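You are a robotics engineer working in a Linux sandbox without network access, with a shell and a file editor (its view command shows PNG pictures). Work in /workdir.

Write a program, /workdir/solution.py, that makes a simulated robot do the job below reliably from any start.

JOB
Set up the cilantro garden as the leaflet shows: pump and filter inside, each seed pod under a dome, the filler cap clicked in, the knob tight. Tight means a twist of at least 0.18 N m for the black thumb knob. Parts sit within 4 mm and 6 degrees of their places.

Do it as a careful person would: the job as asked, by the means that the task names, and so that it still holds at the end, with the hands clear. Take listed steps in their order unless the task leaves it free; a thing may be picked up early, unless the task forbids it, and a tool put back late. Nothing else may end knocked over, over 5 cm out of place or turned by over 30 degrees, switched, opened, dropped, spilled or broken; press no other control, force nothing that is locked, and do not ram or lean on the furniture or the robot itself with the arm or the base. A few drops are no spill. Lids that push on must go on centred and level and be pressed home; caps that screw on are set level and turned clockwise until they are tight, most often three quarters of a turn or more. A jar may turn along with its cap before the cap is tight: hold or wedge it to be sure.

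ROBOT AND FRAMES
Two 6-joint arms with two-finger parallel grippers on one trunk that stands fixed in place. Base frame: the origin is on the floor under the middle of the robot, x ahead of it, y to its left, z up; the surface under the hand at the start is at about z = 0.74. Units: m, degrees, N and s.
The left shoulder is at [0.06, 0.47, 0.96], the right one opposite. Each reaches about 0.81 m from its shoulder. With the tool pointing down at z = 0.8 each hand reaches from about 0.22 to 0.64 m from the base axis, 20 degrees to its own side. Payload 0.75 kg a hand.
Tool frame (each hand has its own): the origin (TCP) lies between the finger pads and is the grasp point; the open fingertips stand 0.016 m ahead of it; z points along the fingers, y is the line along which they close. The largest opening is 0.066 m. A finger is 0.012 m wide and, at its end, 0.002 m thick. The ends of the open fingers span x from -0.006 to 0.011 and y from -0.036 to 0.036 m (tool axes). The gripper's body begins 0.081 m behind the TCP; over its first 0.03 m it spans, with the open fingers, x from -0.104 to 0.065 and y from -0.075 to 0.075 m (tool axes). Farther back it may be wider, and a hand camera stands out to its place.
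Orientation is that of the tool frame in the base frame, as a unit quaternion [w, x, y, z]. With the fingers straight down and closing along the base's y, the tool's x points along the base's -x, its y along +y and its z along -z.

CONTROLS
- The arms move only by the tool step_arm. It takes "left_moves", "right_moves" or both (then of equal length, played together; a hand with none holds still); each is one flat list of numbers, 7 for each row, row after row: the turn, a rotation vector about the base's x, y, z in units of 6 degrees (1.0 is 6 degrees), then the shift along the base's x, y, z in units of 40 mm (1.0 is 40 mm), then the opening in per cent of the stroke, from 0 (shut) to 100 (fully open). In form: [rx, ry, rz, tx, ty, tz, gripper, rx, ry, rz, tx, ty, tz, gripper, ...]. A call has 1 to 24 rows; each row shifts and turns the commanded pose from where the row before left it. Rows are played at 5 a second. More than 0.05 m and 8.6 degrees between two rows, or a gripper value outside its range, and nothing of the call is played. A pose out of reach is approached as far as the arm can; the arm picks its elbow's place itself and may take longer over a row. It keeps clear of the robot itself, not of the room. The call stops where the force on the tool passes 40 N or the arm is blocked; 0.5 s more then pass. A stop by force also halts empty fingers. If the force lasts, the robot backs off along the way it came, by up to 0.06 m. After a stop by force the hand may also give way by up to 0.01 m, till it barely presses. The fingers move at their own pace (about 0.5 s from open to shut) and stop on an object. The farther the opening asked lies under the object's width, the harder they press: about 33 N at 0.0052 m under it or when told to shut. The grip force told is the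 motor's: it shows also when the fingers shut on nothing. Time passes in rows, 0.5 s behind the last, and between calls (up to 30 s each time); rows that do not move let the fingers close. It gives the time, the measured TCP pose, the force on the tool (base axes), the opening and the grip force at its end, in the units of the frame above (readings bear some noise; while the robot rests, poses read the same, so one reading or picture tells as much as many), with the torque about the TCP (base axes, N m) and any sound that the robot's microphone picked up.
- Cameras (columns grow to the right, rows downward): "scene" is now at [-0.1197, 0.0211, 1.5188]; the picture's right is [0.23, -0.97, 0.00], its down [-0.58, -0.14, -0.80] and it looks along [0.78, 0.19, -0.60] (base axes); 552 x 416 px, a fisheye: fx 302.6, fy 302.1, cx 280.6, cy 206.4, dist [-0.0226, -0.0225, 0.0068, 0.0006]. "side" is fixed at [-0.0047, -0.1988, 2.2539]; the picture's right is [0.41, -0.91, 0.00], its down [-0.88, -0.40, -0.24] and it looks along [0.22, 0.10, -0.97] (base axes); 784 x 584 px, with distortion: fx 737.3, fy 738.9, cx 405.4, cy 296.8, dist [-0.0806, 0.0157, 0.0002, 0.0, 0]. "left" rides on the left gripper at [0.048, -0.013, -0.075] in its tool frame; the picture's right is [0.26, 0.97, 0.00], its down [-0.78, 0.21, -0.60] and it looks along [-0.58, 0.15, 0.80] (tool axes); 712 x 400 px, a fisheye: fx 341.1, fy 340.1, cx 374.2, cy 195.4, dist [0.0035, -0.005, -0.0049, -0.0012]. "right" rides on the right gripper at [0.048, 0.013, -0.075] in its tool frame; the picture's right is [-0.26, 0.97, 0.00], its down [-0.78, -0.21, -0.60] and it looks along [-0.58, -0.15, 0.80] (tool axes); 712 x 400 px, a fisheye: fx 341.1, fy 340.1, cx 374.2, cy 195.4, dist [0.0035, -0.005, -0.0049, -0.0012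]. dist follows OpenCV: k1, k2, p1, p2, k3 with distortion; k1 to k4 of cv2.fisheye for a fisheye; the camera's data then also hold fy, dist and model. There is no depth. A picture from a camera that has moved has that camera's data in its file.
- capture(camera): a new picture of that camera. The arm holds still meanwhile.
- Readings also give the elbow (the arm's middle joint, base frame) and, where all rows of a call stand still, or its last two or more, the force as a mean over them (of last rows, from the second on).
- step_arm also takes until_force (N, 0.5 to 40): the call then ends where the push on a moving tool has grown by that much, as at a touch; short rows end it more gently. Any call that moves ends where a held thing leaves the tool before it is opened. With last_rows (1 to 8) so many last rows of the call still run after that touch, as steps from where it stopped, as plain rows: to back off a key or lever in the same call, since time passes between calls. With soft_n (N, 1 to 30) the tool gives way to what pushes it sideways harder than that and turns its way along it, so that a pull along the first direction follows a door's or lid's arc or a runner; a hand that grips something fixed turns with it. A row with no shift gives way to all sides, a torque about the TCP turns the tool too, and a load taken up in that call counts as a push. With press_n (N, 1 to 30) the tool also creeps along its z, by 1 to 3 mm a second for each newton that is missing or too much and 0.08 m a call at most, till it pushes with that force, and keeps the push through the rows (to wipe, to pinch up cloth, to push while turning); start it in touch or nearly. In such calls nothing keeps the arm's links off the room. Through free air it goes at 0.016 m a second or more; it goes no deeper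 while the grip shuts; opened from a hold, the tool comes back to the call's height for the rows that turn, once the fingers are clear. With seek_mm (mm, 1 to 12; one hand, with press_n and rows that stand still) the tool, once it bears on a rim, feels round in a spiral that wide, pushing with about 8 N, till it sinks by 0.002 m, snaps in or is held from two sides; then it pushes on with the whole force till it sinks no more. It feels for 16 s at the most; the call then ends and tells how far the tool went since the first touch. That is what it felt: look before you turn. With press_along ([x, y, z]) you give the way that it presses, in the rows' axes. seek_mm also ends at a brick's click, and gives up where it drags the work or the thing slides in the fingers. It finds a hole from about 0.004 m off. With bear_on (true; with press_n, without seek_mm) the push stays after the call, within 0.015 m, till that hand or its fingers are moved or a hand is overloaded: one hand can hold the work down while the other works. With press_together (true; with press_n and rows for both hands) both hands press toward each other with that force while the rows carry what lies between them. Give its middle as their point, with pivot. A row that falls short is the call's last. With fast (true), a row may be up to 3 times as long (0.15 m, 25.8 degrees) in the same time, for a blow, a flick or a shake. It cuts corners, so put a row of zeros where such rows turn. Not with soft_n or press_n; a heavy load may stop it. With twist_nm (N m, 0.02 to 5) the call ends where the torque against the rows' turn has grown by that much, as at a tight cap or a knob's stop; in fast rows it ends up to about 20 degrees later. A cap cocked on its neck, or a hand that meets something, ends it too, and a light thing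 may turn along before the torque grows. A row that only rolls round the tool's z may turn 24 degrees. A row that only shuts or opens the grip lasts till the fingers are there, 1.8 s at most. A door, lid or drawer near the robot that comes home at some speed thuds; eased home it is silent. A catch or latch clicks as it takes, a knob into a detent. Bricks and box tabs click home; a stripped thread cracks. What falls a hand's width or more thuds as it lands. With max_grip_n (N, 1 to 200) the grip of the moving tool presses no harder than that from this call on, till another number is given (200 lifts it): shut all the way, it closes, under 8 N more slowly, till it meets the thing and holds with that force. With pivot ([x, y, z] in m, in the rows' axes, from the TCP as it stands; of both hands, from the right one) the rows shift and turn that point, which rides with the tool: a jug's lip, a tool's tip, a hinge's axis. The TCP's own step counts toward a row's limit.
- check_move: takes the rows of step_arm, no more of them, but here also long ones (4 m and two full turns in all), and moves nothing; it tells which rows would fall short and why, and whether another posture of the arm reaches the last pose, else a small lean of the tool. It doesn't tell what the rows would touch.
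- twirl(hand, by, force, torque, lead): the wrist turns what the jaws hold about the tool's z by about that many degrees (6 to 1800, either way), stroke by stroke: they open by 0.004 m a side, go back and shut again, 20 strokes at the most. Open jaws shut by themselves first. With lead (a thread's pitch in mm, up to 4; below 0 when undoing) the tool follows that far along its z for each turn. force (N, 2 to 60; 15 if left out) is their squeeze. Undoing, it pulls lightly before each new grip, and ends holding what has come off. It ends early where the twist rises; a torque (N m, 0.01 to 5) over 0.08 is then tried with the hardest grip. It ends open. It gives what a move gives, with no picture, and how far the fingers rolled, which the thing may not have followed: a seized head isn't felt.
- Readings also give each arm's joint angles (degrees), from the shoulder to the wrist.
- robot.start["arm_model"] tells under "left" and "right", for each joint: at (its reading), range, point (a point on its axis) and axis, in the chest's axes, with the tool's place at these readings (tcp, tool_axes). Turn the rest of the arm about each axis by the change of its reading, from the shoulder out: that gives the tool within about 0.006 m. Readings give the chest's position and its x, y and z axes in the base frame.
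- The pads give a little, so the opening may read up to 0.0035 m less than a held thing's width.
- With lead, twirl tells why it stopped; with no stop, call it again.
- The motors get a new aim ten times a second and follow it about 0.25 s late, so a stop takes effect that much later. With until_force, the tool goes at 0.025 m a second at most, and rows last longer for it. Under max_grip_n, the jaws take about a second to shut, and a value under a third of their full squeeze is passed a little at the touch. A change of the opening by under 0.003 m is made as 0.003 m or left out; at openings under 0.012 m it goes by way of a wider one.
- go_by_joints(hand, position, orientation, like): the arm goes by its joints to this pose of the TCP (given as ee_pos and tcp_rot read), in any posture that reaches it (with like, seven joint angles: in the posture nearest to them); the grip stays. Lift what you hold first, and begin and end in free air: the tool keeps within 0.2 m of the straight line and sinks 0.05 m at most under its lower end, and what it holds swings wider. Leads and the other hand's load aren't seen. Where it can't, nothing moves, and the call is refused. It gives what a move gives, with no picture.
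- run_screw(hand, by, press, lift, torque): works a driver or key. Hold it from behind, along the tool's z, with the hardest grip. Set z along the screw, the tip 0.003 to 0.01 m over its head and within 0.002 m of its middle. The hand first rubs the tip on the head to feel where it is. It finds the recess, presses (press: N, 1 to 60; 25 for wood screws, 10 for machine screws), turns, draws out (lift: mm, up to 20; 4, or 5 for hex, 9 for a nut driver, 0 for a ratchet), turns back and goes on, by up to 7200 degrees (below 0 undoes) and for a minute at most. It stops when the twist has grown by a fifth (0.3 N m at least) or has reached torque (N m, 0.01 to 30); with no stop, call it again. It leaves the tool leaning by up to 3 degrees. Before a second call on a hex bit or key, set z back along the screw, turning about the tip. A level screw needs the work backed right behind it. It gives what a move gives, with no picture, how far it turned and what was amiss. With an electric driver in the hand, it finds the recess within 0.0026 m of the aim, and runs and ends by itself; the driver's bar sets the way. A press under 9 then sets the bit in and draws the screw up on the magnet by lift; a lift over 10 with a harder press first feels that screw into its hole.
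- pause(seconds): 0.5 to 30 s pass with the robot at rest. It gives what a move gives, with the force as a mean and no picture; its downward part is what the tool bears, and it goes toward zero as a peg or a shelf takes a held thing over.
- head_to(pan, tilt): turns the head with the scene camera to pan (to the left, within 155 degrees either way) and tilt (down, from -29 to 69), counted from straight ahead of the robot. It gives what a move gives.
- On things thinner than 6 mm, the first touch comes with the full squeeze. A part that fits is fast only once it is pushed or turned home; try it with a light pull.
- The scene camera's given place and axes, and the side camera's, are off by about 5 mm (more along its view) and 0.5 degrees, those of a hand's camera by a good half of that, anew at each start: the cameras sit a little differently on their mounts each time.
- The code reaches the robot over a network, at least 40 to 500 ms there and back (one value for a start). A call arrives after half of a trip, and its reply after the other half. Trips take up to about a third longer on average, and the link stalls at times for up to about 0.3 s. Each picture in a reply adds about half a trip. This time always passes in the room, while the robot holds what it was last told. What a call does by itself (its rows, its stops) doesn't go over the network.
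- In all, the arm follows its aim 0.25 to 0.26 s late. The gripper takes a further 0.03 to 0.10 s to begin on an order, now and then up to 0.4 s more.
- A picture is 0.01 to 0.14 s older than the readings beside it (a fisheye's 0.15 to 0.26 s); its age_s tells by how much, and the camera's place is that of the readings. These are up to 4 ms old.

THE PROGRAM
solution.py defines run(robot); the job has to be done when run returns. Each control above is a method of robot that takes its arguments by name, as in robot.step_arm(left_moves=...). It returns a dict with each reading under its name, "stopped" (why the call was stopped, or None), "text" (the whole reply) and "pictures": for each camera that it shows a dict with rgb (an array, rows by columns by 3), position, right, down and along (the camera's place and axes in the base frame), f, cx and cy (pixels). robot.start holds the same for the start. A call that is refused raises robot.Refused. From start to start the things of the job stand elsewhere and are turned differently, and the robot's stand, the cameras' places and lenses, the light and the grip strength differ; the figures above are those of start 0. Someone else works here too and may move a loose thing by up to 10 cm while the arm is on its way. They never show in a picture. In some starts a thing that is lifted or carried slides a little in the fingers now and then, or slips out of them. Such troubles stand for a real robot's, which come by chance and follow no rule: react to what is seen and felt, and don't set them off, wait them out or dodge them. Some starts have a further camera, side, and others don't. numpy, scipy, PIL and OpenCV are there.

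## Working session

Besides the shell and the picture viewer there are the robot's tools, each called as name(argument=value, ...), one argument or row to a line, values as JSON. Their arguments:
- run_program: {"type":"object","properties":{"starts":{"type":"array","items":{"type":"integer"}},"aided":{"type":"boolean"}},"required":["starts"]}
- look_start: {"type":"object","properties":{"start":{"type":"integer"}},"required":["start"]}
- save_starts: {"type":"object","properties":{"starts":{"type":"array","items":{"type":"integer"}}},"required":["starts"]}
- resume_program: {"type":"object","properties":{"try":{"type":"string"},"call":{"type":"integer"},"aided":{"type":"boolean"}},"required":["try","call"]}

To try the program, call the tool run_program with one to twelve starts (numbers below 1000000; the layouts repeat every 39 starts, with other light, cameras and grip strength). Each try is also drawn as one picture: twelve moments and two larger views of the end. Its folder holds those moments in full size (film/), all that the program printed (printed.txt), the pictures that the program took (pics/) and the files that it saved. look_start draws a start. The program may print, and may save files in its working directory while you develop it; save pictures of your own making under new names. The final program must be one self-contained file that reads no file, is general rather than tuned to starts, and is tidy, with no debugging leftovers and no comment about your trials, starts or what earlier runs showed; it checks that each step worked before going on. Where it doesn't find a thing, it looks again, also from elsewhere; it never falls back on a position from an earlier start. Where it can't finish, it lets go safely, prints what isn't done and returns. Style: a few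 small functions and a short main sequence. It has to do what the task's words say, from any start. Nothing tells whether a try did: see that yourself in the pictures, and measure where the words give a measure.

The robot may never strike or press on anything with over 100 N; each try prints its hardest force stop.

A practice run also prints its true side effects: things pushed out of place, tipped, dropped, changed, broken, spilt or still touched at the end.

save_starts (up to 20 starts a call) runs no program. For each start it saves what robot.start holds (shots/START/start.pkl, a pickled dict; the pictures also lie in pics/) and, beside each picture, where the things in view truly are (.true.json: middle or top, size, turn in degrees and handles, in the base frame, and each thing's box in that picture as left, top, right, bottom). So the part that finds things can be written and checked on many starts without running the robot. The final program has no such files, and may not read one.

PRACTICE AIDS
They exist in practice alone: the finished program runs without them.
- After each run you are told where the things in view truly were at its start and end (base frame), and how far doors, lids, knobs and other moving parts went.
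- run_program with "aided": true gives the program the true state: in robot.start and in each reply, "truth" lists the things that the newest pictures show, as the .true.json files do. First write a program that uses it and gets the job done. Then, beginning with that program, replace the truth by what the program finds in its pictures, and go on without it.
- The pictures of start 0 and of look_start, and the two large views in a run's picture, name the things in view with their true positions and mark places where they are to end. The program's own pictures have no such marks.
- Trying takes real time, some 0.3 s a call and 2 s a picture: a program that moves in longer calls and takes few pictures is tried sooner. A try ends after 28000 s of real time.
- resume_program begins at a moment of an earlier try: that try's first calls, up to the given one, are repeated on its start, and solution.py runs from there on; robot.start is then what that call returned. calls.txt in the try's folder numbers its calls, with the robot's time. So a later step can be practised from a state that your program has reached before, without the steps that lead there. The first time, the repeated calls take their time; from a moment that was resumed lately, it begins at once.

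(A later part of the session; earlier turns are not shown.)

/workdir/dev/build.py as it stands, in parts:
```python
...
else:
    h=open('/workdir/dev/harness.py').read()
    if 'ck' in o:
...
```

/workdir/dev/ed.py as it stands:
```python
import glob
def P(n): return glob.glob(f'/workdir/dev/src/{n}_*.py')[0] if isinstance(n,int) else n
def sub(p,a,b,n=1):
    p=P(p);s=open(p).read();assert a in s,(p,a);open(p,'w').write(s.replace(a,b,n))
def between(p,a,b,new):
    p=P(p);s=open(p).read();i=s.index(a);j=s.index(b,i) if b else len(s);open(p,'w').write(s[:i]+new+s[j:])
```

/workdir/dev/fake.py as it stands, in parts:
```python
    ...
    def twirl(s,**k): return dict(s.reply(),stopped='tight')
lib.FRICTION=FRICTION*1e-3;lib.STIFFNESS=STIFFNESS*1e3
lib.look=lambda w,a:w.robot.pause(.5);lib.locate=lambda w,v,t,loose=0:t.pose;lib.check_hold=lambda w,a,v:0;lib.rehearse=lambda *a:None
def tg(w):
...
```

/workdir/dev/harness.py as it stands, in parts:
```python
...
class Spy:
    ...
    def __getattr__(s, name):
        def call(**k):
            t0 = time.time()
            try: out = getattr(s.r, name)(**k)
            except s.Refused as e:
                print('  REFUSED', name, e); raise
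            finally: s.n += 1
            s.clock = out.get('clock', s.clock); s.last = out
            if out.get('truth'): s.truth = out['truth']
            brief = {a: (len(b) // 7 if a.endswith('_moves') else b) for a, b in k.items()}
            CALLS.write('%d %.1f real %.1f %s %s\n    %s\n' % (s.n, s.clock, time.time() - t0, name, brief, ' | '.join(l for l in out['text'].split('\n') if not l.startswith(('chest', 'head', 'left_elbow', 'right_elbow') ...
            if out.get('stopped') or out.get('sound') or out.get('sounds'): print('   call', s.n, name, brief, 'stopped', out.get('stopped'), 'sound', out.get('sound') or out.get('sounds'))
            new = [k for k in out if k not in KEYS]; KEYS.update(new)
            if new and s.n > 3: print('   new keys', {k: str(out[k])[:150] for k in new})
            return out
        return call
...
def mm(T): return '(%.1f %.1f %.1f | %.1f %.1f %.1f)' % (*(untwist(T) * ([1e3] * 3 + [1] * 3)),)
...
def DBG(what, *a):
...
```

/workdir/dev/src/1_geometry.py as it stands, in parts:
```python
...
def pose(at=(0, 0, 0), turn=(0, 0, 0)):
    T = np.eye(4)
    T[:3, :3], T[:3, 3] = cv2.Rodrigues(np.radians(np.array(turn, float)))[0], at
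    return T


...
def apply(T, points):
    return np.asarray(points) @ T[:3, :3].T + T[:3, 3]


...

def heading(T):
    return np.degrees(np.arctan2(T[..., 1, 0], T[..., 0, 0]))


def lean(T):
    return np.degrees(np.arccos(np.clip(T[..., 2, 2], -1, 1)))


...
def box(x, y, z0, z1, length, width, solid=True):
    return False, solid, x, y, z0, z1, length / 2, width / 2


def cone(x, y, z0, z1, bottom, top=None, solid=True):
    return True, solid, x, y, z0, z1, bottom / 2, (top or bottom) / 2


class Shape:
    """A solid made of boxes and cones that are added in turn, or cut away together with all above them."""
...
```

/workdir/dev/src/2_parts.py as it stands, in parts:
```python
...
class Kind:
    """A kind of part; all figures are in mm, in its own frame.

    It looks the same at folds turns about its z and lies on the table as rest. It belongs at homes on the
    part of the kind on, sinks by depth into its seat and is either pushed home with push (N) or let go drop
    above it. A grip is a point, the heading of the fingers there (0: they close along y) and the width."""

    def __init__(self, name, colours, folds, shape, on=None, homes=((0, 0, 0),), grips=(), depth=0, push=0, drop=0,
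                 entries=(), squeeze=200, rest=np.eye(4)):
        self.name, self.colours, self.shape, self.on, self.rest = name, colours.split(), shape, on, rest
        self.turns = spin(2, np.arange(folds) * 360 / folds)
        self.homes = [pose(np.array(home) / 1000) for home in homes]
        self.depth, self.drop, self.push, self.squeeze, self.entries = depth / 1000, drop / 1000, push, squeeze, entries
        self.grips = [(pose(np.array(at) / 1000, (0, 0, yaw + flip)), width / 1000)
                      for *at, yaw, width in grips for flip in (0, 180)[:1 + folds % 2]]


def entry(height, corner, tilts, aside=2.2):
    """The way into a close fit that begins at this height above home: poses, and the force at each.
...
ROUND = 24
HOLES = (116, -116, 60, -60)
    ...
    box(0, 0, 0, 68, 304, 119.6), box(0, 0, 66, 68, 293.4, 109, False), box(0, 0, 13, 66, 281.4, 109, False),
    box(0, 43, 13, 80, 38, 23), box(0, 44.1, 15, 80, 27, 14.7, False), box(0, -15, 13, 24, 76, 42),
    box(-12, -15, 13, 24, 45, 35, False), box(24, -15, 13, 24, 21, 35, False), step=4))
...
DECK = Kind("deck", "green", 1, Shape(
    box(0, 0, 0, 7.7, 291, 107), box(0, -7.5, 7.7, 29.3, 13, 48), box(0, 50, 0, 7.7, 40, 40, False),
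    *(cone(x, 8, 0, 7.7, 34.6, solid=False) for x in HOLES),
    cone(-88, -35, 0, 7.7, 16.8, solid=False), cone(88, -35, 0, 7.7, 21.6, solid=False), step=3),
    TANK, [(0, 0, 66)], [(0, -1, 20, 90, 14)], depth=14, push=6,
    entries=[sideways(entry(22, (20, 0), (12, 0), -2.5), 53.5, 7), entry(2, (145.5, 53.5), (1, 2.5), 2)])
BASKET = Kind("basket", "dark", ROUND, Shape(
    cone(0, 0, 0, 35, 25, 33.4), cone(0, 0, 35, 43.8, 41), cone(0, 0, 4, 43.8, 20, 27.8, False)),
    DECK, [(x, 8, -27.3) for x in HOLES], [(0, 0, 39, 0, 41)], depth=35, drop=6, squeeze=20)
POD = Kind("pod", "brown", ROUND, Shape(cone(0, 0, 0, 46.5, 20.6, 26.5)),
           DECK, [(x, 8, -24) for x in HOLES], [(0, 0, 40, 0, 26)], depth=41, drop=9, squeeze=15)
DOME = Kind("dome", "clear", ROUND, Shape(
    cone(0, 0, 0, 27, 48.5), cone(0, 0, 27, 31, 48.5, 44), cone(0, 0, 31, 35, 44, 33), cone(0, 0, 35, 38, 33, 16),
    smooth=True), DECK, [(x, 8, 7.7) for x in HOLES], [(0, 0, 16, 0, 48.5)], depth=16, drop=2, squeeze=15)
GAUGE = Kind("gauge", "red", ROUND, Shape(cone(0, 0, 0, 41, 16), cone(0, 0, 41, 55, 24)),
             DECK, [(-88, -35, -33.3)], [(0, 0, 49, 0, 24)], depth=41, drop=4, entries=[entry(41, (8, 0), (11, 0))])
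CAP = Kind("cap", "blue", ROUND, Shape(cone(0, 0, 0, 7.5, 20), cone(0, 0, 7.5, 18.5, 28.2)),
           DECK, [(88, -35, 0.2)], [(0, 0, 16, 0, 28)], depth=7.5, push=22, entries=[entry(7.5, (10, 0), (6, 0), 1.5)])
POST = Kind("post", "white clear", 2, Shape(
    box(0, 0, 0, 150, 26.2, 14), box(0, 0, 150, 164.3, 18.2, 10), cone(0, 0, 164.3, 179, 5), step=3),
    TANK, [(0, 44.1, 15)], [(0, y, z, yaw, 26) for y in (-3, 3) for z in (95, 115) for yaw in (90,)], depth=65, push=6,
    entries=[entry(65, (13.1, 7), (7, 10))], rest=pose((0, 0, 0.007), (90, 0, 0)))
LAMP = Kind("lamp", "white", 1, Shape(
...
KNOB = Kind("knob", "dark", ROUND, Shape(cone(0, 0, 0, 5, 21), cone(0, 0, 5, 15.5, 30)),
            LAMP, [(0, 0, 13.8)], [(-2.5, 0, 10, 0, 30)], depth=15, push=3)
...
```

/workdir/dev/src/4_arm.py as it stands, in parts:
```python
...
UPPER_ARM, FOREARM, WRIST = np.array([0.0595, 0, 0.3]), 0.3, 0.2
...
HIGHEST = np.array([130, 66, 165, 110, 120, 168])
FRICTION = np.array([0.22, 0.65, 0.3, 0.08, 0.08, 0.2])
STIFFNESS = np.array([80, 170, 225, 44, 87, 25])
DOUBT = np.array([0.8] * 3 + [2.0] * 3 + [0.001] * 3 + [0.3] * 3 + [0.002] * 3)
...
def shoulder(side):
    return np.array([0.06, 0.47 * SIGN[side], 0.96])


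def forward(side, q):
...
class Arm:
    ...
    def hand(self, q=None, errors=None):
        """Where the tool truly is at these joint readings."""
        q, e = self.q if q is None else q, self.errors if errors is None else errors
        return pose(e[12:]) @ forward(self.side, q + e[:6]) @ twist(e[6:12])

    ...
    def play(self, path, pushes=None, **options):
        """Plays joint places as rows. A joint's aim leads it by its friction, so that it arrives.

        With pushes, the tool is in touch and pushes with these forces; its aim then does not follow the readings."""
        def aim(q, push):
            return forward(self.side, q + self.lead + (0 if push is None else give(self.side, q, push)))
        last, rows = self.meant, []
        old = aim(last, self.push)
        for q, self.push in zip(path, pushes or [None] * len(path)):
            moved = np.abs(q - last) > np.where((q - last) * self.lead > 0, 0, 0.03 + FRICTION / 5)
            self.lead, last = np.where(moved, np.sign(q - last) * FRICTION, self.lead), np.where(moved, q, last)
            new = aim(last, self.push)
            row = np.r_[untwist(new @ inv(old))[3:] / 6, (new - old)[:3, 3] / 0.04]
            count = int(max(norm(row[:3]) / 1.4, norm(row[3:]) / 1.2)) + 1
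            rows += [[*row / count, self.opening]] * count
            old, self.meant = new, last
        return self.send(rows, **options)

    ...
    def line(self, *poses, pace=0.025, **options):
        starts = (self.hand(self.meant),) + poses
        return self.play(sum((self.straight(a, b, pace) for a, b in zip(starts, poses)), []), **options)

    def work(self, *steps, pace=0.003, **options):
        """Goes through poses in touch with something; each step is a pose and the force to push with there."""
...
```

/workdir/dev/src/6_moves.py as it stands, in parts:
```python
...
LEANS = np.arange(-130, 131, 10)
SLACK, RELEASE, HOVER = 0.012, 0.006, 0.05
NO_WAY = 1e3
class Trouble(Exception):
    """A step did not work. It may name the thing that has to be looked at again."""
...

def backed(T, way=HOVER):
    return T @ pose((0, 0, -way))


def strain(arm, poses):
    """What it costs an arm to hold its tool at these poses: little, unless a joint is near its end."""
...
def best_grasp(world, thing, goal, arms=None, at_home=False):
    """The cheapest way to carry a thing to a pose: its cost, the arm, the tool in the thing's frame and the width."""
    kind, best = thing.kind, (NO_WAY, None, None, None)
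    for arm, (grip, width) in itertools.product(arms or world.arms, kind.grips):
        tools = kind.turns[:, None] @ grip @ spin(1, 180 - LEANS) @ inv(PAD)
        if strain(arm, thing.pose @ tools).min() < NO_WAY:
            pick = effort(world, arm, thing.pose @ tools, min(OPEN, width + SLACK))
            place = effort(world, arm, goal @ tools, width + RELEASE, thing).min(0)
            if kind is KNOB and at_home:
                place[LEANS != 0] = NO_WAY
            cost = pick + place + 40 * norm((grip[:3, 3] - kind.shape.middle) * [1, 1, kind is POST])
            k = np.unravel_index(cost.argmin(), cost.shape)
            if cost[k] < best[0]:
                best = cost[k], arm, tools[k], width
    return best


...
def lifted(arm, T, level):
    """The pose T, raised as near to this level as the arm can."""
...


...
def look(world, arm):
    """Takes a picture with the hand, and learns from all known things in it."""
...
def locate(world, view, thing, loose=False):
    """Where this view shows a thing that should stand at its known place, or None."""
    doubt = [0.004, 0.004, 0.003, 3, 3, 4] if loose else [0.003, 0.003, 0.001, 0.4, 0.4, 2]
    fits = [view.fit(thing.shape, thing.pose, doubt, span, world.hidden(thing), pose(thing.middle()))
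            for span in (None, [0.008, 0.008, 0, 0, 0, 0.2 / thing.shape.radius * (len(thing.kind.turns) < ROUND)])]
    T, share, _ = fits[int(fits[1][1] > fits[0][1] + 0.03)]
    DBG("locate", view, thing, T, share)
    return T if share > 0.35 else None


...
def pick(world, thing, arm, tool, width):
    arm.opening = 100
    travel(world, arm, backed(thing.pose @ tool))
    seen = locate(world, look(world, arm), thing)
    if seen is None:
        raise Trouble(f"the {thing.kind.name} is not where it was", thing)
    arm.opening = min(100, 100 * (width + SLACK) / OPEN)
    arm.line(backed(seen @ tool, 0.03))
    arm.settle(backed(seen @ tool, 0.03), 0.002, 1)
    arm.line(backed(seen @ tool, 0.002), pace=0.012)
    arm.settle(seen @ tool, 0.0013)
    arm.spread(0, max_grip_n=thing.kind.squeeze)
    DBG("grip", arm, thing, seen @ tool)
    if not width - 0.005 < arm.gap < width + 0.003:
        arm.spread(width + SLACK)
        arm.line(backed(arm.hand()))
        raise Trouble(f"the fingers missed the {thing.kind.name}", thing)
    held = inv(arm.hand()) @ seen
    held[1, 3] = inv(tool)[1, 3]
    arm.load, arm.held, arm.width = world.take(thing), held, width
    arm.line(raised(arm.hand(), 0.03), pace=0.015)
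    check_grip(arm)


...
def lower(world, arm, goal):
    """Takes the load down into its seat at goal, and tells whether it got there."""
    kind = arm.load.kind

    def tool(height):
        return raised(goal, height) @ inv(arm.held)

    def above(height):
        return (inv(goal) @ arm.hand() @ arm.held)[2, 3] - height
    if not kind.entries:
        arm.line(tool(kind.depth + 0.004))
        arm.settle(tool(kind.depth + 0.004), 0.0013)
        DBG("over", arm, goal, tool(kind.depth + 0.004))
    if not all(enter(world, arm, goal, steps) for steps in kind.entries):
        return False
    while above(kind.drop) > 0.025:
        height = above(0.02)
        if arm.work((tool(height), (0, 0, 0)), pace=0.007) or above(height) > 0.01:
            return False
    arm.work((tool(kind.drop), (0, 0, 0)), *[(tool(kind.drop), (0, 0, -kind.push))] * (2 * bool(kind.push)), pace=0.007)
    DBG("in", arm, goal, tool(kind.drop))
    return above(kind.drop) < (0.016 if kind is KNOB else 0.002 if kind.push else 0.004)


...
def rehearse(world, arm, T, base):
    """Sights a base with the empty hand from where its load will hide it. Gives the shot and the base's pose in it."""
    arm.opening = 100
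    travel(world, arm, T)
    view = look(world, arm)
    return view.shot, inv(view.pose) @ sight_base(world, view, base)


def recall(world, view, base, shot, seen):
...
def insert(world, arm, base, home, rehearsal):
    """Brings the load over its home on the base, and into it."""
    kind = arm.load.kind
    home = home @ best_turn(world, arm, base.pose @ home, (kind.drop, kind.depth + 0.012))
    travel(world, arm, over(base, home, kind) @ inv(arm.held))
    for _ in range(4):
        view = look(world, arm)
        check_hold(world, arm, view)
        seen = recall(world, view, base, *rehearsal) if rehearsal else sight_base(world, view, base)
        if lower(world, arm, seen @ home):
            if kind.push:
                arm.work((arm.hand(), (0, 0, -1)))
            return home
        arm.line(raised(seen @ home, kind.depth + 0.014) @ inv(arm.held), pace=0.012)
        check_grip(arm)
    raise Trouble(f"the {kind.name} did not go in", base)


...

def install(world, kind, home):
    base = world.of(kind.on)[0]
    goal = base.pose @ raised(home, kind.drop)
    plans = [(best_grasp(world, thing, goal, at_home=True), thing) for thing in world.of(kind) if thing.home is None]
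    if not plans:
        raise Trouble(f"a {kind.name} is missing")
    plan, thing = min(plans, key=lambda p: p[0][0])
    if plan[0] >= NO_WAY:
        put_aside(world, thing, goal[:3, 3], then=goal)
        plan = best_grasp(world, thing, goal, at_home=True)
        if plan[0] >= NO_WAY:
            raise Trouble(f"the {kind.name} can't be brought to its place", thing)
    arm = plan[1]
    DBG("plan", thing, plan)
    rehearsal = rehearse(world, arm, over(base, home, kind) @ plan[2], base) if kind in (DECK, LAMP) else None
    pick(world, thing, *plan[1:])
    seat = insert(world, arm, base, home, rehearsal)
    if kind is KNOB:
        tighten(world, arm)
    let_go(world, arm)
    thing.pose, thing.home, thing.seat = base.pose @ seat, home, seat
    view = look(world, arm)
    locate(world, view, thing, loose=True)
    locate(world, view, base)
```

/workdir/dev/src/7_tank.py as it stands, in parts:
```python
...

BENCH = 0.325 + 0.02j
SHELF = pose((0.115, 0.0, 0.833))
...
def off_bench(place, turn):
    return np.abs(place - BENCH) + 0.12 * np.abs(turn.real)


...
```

View /workdir/tmp/m.png

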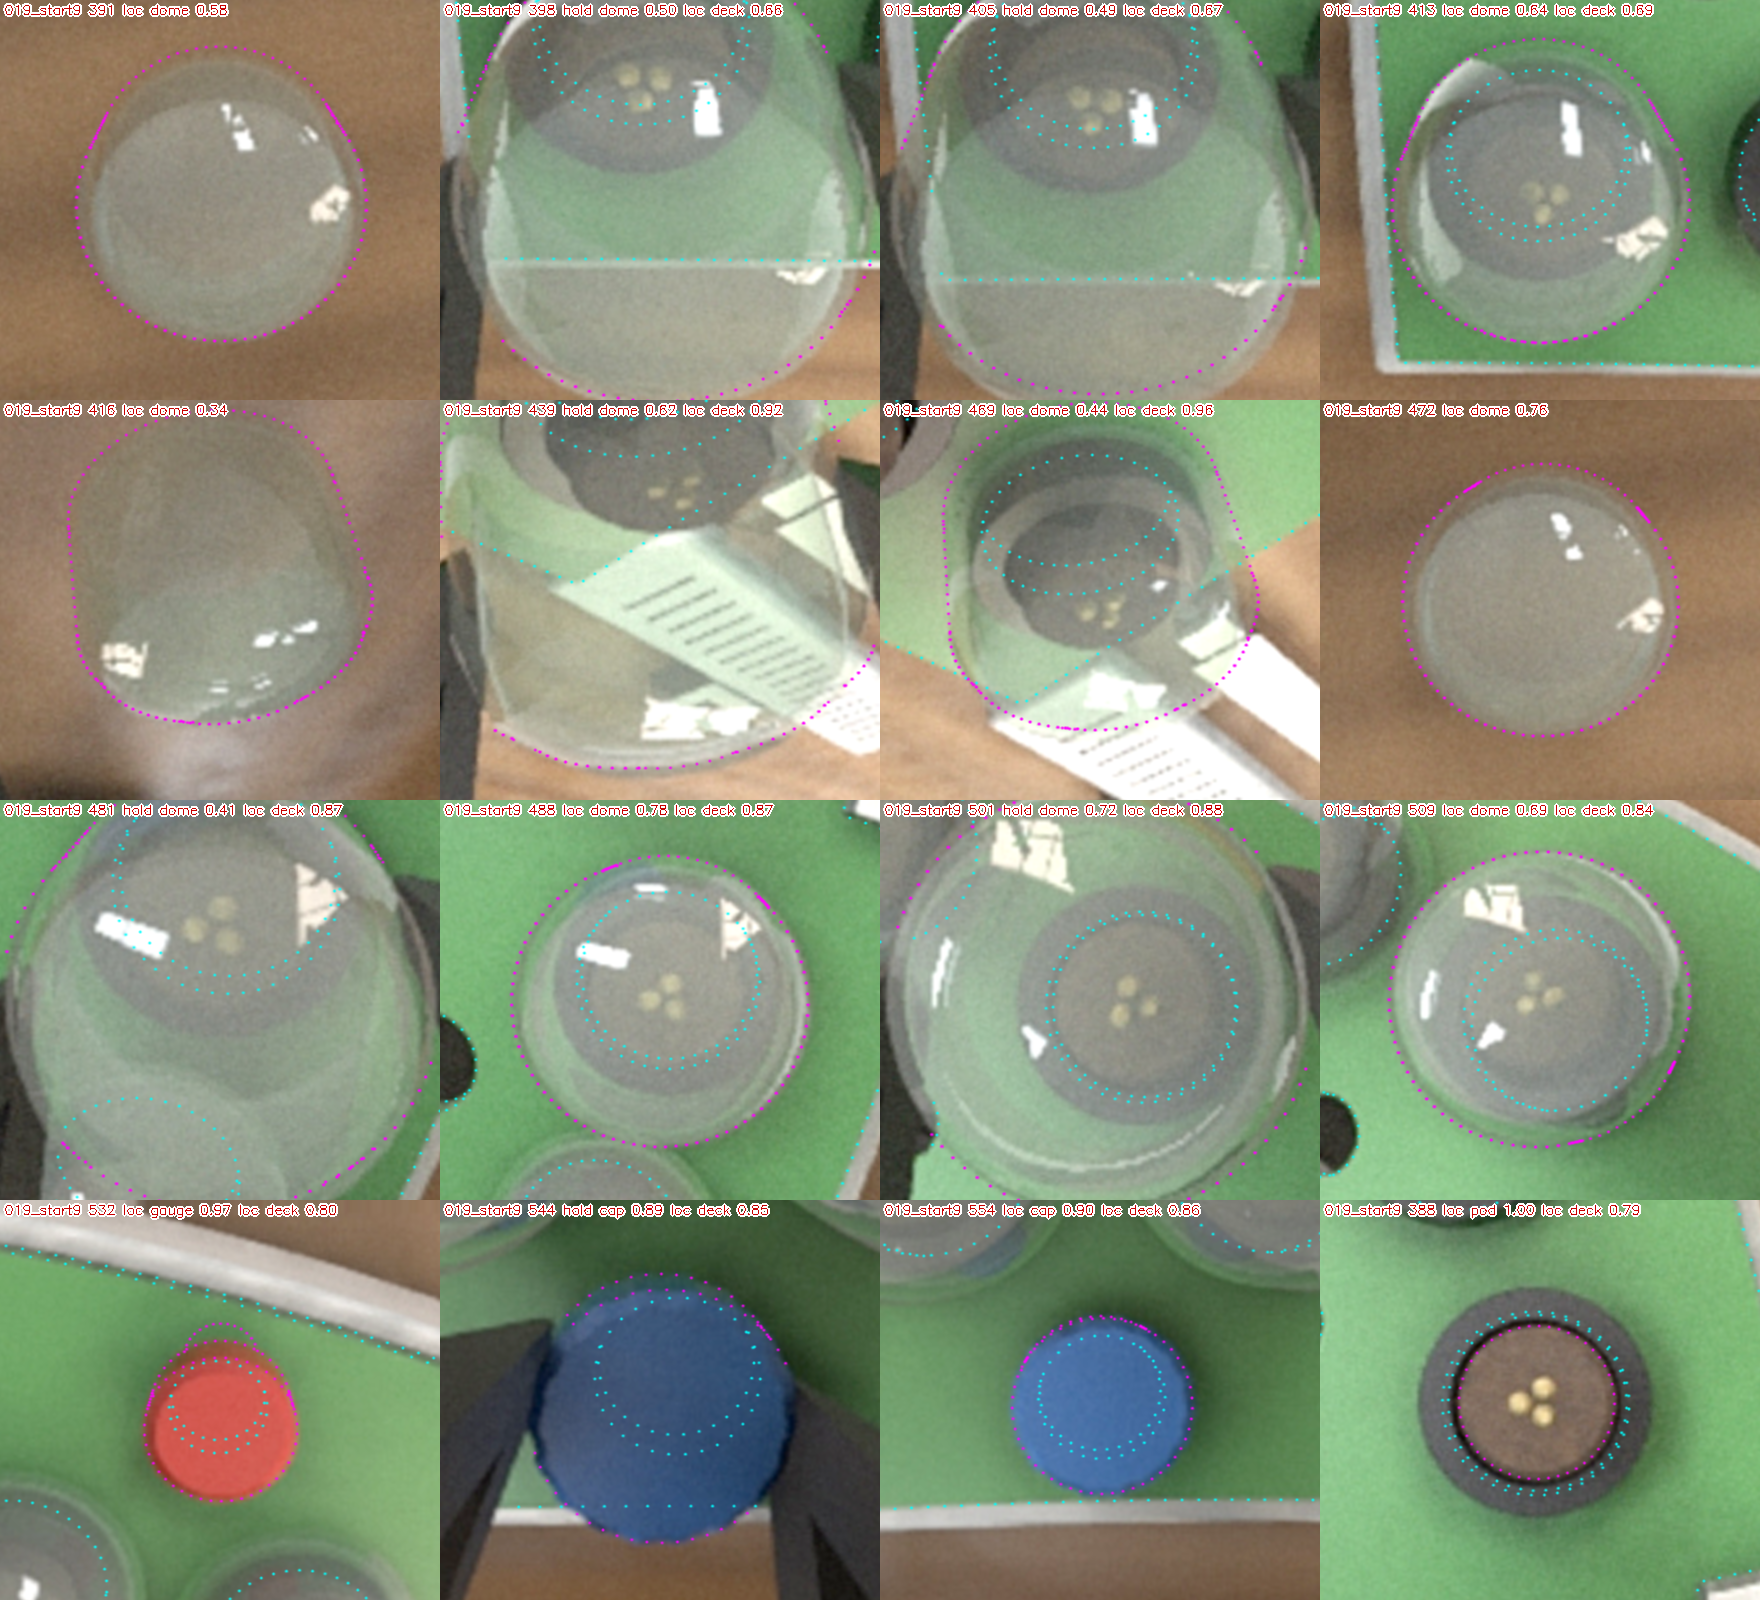

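```bash
. ~/.env; cd /workdir/dev; cat > e.py <<'EOF'
from ed import *
sub(4,'FRICTION = np.array([0.22, 0.65, 0.3, 0.08, 0.08, 0.2])\n','FRICTION, FRICTION_BY_REACH = np.array([0.24, 0.1, 0.34, 0.12, 0.1, 0.24]), np.array([0, 1.38, 0, 0, 0, 0])\n')
sub(4,'''            moved = np.abs(q - last) > np.where((q - last) * self.lead > 0, 0, 0.03 + FRICTION / 5)
            self.lead, last = np.where(moved, np.sign(q - last) * FRICTION, self.lead), np.where(moved, q, last)
''','''            friction = FRICTION + FRICTION_BY_REACH * norm((backed(forward(self.side, q), WRIST)[:3, 3] - shoulder(self.side))[:2])
            moved = np.abs(q - last) > np.where((q - last) * self.lead > 0, 0, 0.03 + friction / 12)
            self.lead, last = np.where(moved, np.sign(q - last) * friction, self.lead), np.where(moved, q, last)
''')
sub('fake.py','lib.FRICTION=FRICTION*1e-3','lib.FRICTION=FRICTION*1e-3;lib.FRICTION_BY_REACH=0')
sub(6,'''def backed(T, way=HOVER):
    return T @ pose((0, 0, -way))


''','')
sub(1,'def heading(','''def backed(T, way):
    return T @ pose((0, 0, -way))


def heading(''')
sub(6,'backed(thing.pose @ tool))','backed(thing.pose @ tool, HOVER))')
sub(6,'backed(arm.hand()))','backed(arm.hand(), HOVER))')
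sub(2,'box(0, 44.1, 15, 80, 27, 14.7, False)','box(0, 44.1, 42, 80, 27, 14.7, False)')
sub(2,'TANK, [(0, 44.1, 15)]','TANK, [(0, 44.1, 42)]')
sub(2,'depth=65, push=6','depth=38, push=6')
sub(2,'entry(65,','entry(38,')
between(2,'BASKET = Kind','GAUGE =','''BASKET = Kind("basket", "dark", ROUND, Shape(
    cone(0, 0, 0, 34, 25, 33.4), cone(0, 0, 34, 43.8, 41), cone(0, 0, 4, 43.8, 20, 27.8, False)),
    DECK, [(x, 8, -26.3) for x in HOLES], [(0, 0, 39, 0, 41)], depth=34, drop=6, squeeze=20)
POD = Kind("pod", "brown", ROUND, Shape(cone(0, 0, 0, 46.3, 20.6, 26.2)),
           DECK, [(x, 8, -22.7) for x in HOLES], [(0, 0, 40, 0, 26)], depth=40, drop=9, squeeze=15)
DOME = Kind("dome", "clear", ROUND, Shape(
    cone(0, 0, 0, 27, 48), cone(0, 0, 27, 31, 48, 43.5), cone(0, 0, 31, 35, 43.5, 32), cone(0, 0, 35, 37.7, 32, 15),
    smooth=True), DECK, [(x, 8, 7.7) for x in HOLES], [(0, 0, 16, 0, 47.5)], depth=16, drop=1, squeeze=15,
    entries=[entry(10, (22, 0), (9, 0), -2)])
''')
sub(2,'''Shape(cone(0, 0, 0, 7.5, 20), cone(0, 0, 7.5, 18.5, 28.2)),
           DECK, [(88, -35, 0.2)], [(0, 0, 16, 0, 28)], depth=7.5, push=22, entries=[entry(7.5,''','''Shape(cone(0, 0, 0, 8, 20), cone(0, 0, 8, 19, 28.2)),
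           DECK, [(88, -35, 0.5)], [(0, 0, 16, 0, 28)], depth=7.5, push=22, entries=[entry(7.2,''')
sub(2,'depth=0, push=0, drop=0','depth=0, push=1.5, drop=0')
sub(2,'''sinks by depth into its seat and is either pushed home with push (N) or let go drop
    above it.''','''sinks by depth into its seat, is pushed with push (N) and is let go drop
    above home.''')
sub(6,'''*[(tool(kind.drop), (0, 0, -kind.push))] * (2 * bool(kind.push)), pace=0.007)''','''*[(tool(kind.drop), (0, 0, -kind.push))] * 2, pace=0.007)''')
sub(6,'0.002 if kind.push else 0.004)','0.004 if kind.drop else 0.0025)')
sub(6,'''            if kind.push:
                arm.work((arm.hand(), (0, 0, -1)))
''','''            if not kind.drop:
                arm.work((arm.hand(), (0, 0, -1)))
''')
sub(6,'''            if kind is KNOB and at_home:
                place[LEANS != 0] = NO_WAY
''','''            if at_home:
                place[LEANS != 0 if kind is KNOB else tools[0, :, 2, 0] < -0.55] = NO_WAY
''')
sub(6,'return T if share > 0.35 else None','return T if share > (0.25 if thing.kind is DOME else 0.35) else None')
sub(7,'BENCH = 0.325 + 0.02j','BENCH = 0.315 + 0.03j')
sub(7,'''    return np.abs(place - BENCH) + 0.12 * np.abs(turn.real)
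''','''    socket = np.abs(place + 0.044j * turn - complex(*shoulder("left")[:2]))
    return np.abs(place - BENCH) + 0.12 * np.abs(turn.real) + 2 * np.maximum(0, socket - 0.54)
''')
sub(6,'''    view = look(world, arm)
    locate(world, view, thing, loose=True)
    locate(world, view, base)
''','''    check_seat(world, arm, thing, base)
''')
sub(6,'def install(','''def check_seat(world, arm, thing, base):
    """Looks whether a thing sits at its home. If it does not, it counts as loose again."""
    for _ in range(2):
        view = look(world, arm)
        seen, under = locate(world, view, thing, loose=True), locate(world, view, base)
        if seen is not None:
            miss = inv((base.pose if under is None else under) @ thing.seat) @ seen
            DBG("seat", thing.kind.name, mm(miss), "%.1f" % (1e3 * norm(apply(miss, thing.shape.middle) - thing.shape.middle)))
            if norm(apply(miss, thing.shape.middle) - thing.shape.middle) < 0.004 and lean(miss) < 6:
                return
        arm.line(lifted(arm, arm.hand(), arm.hand()[2, 3] + 0.02) @ pose((0.015, 0, 0)))
    thing.home = thing.seat = None
    raise Trouble(f"the {thing.kind.name} does not sit in its place", thing)


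def install(''')
sub('harness.py',"if out.get('stopped') or out.get('sound') or out.get('sounds'): print('   call', s.n, name, brief, 'stopped', out.get('stopped'), 'sound', out.get('sound') or out.get('sounds'))","if out.get('stopped') or 'heard' in out['text'] or 'out of reach' in out['text']: print('   call', s.n, name, [l[:150] for l in out['text'].split('\\n') if l.startswith(('heard', 'stopped')) or 'out of reach' in l], {k: out[k] for k in out if 'heard' in k})")
between('harness.py',"            new = [k for k in out","            return out","")
sub('fake.py','lib.rehearse=','lib.check_seat=lib.rehearse=')
EOF
python e.py; python fake.py 47 2 4 5 6 7 48 | cut -c1-900 | sed 's/\[rise[^]]*\] //g'
```

```text
deckl0.1@0 pumpl0.1@50 filterl0.9@76 deckl0.0@112 basketr0.2@144 basketr3.2@171 basketr0.5@196 basketl5.6@230 podr0.9@269 podr3.9@295 podr0.9@325 podl4.6@352 domer0.1@384 domer2.7@415 domer0.3@442 domer3.8@467 gaugel0.1@493 capl1.5@523 postl6.7@554 lampl5.2@603 knobl2.2@637 
 47 calls 351 sim 673 cpu 20
deckl0.0@0 pumpl0.3@218 filterl0.9@256 deckl0.0@283 basketr3.2@319 basketr0.2@350 basketr1.3@375 basketr0.2@400 podr3.9@429 podr0.9@456 podr2.2@484 podr3.3@511 domer2.7@542 domer0.1@570 domer1.1@594 domer3.0@620 gaugel2.5@647 capl0.9@679 postl6.3@707 lampl4.5@744 knobl0.9@781 
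 2 calls 442 sim 812 cpu 43
deckl0.0@0 pumpl0.1@117 filterl1.0@143 deckl0.0@175 basketr0.2@206 basketr3.6@231 basketr0.2@256 basketl5.9@280 podr0.9@310 podr4.4@336 podr1.9@362 podr2.8@393 domer0.1@417 domer3.1@446 domer0.3@474 domer4.0@500 gaugel1.5@526 capl1.2@566 postl6.3@603 lampl2.3@648 knobl0.9@702 
 4 calls 398 sim 728 cpu 26
deckl0.0@0 pumpl0.2@155 filterl0.8@181 deckl0.0@214 basketr0.2@245 basketr3.6@271 basketr0.2@296 basketr1.5@320 podr0.9@347 podr4.3@370 podr1.0@396 podr4.9@425 domer0.1@449 domer3.1@480 domer0.3@507 domer1.6@533 gaugel0.1@560 capl1.2@590 postl6.3@622 lampl1.8@667 knobl2.0@705 
 5 calls 397 sim 737 cpu 25
deckl0.0@0 pumpl0.3@150 filterl0.7@181 deckl0.0@212 basketr3.5@248 basketr0.2@282 basketr1.8@311 basketr3.6@337 podr4.2@361 podr0.9@392 podr2.2@416 podr1.0@441 domer3.0@464 domer0.1@494 domer1.2@519 domer3.7@551 gaugel8.1@582 capl1.0@617 postl6.3@646 lampl2.7@685 knobl0.9@727 
 6 calls 404 sim 759 cpu 21
deckr0.0@0 pumpl0.3@160 filterl0.9@188 deckl0.0@215 basketr0.2@247 basketr4.2@272 basketr0.6@302 basketr1.7@326 podr0.9@355 podr4.9@383 podr1.0@409 podr3.4@438 domer0.2@464 domer3.6@494 domer1.0@523 domer3.0@551 gaugel0.1@578 capr6.0@609 postl6.3@650 Trouble: there is no way to move the lamp
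```

```bash
cd /workdir/dev; ls; wc -l src/*; cat build.py; cat harness.py
```

```text
a.py
base.py
build.py
calib.py
cam.py
crops.py
dimfit.py
dims.py
dry.py
e.py
ed.py
fake.py
fing.py
fing2.py
fitdims.py
harness.py
lib.py
plot.py
replay.py
sh.py
shapes.py
src
t1.py
t2.py
t3.py
t4.py
t5.py
vis.py
x.py
  140 src/1_geometry.py
   85 src/2_parts.py
  210 src/3_vision.py
  182 src/4_arm.py
  297 src/5_world.py
  370 src/6_moves.py
  147 src/7_tank.py
   96 src/8_main.py
 1527 total
"""build.py [ck=runs/NNN/ckXXXX.bin] [stop=name] [extra=file] | final"""
import glob,sys,base64,re
o=dict(a.split('=') if '=' in a else (a,1) for a in sys.argv[1:])
src=''.join(open(f).read() for f in sorted(glob.glob('/workdir/dev/src/[1-8]_*.py')))
if 'final' in o:
    src=''.join(l for l in src.splitlines(True) if not l.strip().startswith('DBG(')).replace('def main(robot)','def run(robot)').rstrip()+'\n'
else:
    h=open('/workdir/dev/harness.py').read()
    if 'ck' in o:
        f=glob.glob(o['ck'])[0];h=h.replace('CHECKPOINT = None','CHECKPOINT = (%d, %r)'%(int(re.findall(r'ck(\d+)',f)[-1]),base64.b64encode(open(f,'rb').read()).decode()))
    if 'stop' in o: h=h.replace('STOP_AT = None','STOP_AT = %r'%o['stop'])
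    src+=h+(open(o['extra']).read() if 'extra' in o else '')
compile(src,'s','exec');open('/workdir/solution.py','w').write(src);print(len(src.splitlines()),'lines',len(src))


# ---- development harness
import base64, contextlib, io, pickle, traceback, time, zlib
np.set_printoptions(precision=4, suppress=True, linewidth=170)
CHECKPOINT = None
STOP_AT = None
ALLK = {k.name: k for ks in KINDS + [(PLATE,)] for k in ks}
KEYS = set()
class Done(BaseException): pass
class Spy:
    def __init__(s, robot): s.r, s.start, s.n, s.Refused, s.clock, s.truth = robot, robot.start, 0, robot.Refused, 0, None
    def __getattr__(s, name):
        def call(**k):
            t0 = time.time()
            try: out = getattr(s.r, name)(**k)
            except s.Refused as e:
                print('  REFUSED', name, e); raise
            finally: s.n += 1
            s.clock = out.get('clock', s.clock); s.last = out
            if out.get('truth'): s.truth = out['truth']
            brief = {a: (len(b) // 7 if a.endswith('_moves') else b) for a, b in k.items()}
            CALLS.write('%d %.1f real %.1f %s %s\n    %s\n' % (s.n, s.clock, time.time() - t0, name, brief, ' | '.join(l for l in out['text'].split('\n') if not l.startswith(('chest', 'head', 'left_elbow', 'right_elbow')))[:1500]))
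            if out.get('stopped') or 'heard' in out['text'] or 'out of reach' in out['text']: print('   call', s.n, name, [l[:150] for l in out['text'].split('\n') if l.startswith(('heard', 'stopped')) or 'out of reach' in l], {k: out[k] for k in out if 'heard' in k})
            return out
        return call
def named():
    d = {'robot': SPY}
    for n, k in ALLK.items():
        d['k' + n], d['s' + n] = k, k.shape
        for i, h in enumerate(k.homes): d['h%d' % i + n] = h
    for n, c in globals().items():
        if isinstance(c, type) and c.__module__ == __name__: d['c' + n] = c
    return d
def dumps(world):
    ids = {id(v): n for n, v in named().items()}; f = io.BytesIO(); p = pickle.Pickler(f); p.persistent_id = lambda o: ids.get(id(o))
    keep = [a.reply for a in world.arms]
    for a in world.arms: a.reply = {k: v for k, v in a.reply.items() if k != 'pictures'}
    p.dump(world)
    for a, r in zip(world.arms, keep): a.reply = r
    return zlib.compress(f.getvalue())
def loads(b):
    u = pickle.Unpickler(io.BytesIO(zlib.decompress(b))); u.persistent_load = named().get; return u.load()
def mm(T): return '(%.1f %.1f %.1f | %.1f %.1f %.1f)' % (*(untwist(T) * ([1e3] * 3 + [1] * 3)),)
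def diff(A, B): return '[%.1f %.1f %.1f | %.1f %.1f %.1f]' % (*(A - B)[:3, 3] * 1e3, *untwist(A @ inv(B))[3:])
def at(T): return '<%.0f %.0f %.0f y%.0f l%.0f>' % (*T[:3, 3] * 1e3, heading(T), lean(T))
SHOTS = []
def keep(view, tag, items):
    lens = {k: v for k, v in view.lens.items() if k != 'rgb'}
    if not hasattr(view, 'file'):
        view.file = 'v%04d.jpg' % SPY.n; cv2.imwrite(view.file, view.rgb[..., ::-1], [1, 97, cv2.IMWRITE_JPEG_SAMPLING_FACTOR, cv2.IMWRITE_JPEG_SAMPLING_FACTOR_444])
    rig = view.shot.rig
    SHOTS.append(dict(n=SPY.n, file=view.file, lens=lens, pose=view.pose.copy(), tag=tag, items=[(t.kind.name, T.copy()) for t, T in items],
        free=np.packbits(view.free), things=[(t.kind.name, t.pose.copy()) for t in WORLD.things], truth=SPY.truth,
        arm=dict(side=rig.side, q=rig.q, gap=rig.gap, mount=rig.mount, errors=rig.errors, held=rig.held, load=rig.load and rig.load.kind.name) if hasattr(rig, 'side') else None))
def DBG(what, *a):
    global WORLD
    t0 = time.process_time()
    def say(*x): print('%4d %5.0f %-7s' % (SPY.n, SPY.clock, what), *x)
    if what == 'world': WORLD = a[0]
    elif what == 'step':
        say('=====', a[1], 'cpu %.0f' % time.process_time()); open('ck%04d.bin' % SPY.n, 'wb').write(dumps(a[0]))
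        if a[1] == 'surveyed':
            print('    ', ' '.join(t.kind.name + at(t.pose) for t in a[0].things))
            for arm in a[0].arms: print('    ', (arm.errors * ([1] * 6 + [1e3] * 3 + [1] * 3 + [1e3] * 3)).round(1))
        if a[1] == STOP_AT: raise Done()
    elif what == 'found':
        if SPY.n > 50: say(a[0].kind.name, at(a[0].pose), '%.2f' % a[1])
    elif what == 'route':
        if a[1] or a[2] < 0.008 or a[0] > 0.2 or a[3]: say('rise %.2f bow %.2f clear %.3f beyond %.0f' % a)
    elif what == 'map': say(len(a[0].things), 'things')
    elif what == 'view': keep(a[0], 'view', [])
    elif what == 'locate': say(a[1].kind.name, 'share %.2f' % a[3], diff(a[2], a[1].pose)); keep(a[0], 'loc %s %.2f' % (a[1].kind.name, a[3]), [(a[1], a[2])])
    elif what == 'hold': say(a[1].kind.name, 'share %.2f' % a[3], diff(a[2], a[4])); keep(a[0], 'hold %s %.2f' % (a[1].kind.name, a[3]), [(a[1], a[2])])
    elif what == 'grip': say(a[1].kind.name, a[0].side, 'gap %.1f' % (a[0].gap * 1e3), 'grip', a[0].reply[a[0].side + '_grip_force'], diff(a[0].hand(), a[2]))
    elif what in ('over', 'in'): say(a[0].load.kind.name, 'to home', mm(inv(a[1]) @ a[0].hand() @ a[0].held), 'to aim', mm(inv(a[2] @ a[0].held) @ a[0].hand() @ a[0].held), 'gap %.1f' % (a[0].gap * 1e3), 'F', a[0].force, a[0].reply['stopped'] or '')
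    elif what == 'plan': say(a[0].kind.name, at(a[0].pose), 'cost %.1f' % a[1][0], a[1][1] and (a[1][1].side, at(a[0].pose @ a[1][2]), a[1][3]))
    elif what == 'pull': say(diff(a[0].hand(), a[1]), 'gap %.1f' % (a[0].gap * 1e3), 'F', a[0].force, a[0].reply['stopped'] or '')
    elif what == 'pulls': say(a[0], at(a[1][0]), at(a[1][8]), at(a[1][-1]), [t.kind.name for t in a[2]], a[3][0].side)
    else: say(*(at(x) if isinstance(x, np.ndarray) and x.shape == (4, 4) else x for x in a))
def run(robot):
    global SPY, CALLS, WORLD
    f = open('log.txt', 'w', buffering=1); CALLS = open('spy.txt', 'w', buffering=1); t0 = time.time(); SPY = Spy(robot)
    with contextlib.redirect_stdout(f):
        try:
            if CHECKPOINT:
                SPY.n, WORLD = CHECKPOINT[0], loads(base64.b64decode(CHECKPOINT[1])); finish(WORLD)
            else: main(SPY)
            DBG('view', WORLD.picture())
        except Done: pass
        except Exception: print(traceback.format_exc())
        print('END call %d clock %.0f real time %.0f cpu %.0f' % (SPY.n, SPY.clock, time.time() - t0, time.process_time()))
    f.close(); CALLS.close(); pickle.dump(SHOTS, open('shots.pkl', 'wb'))
```

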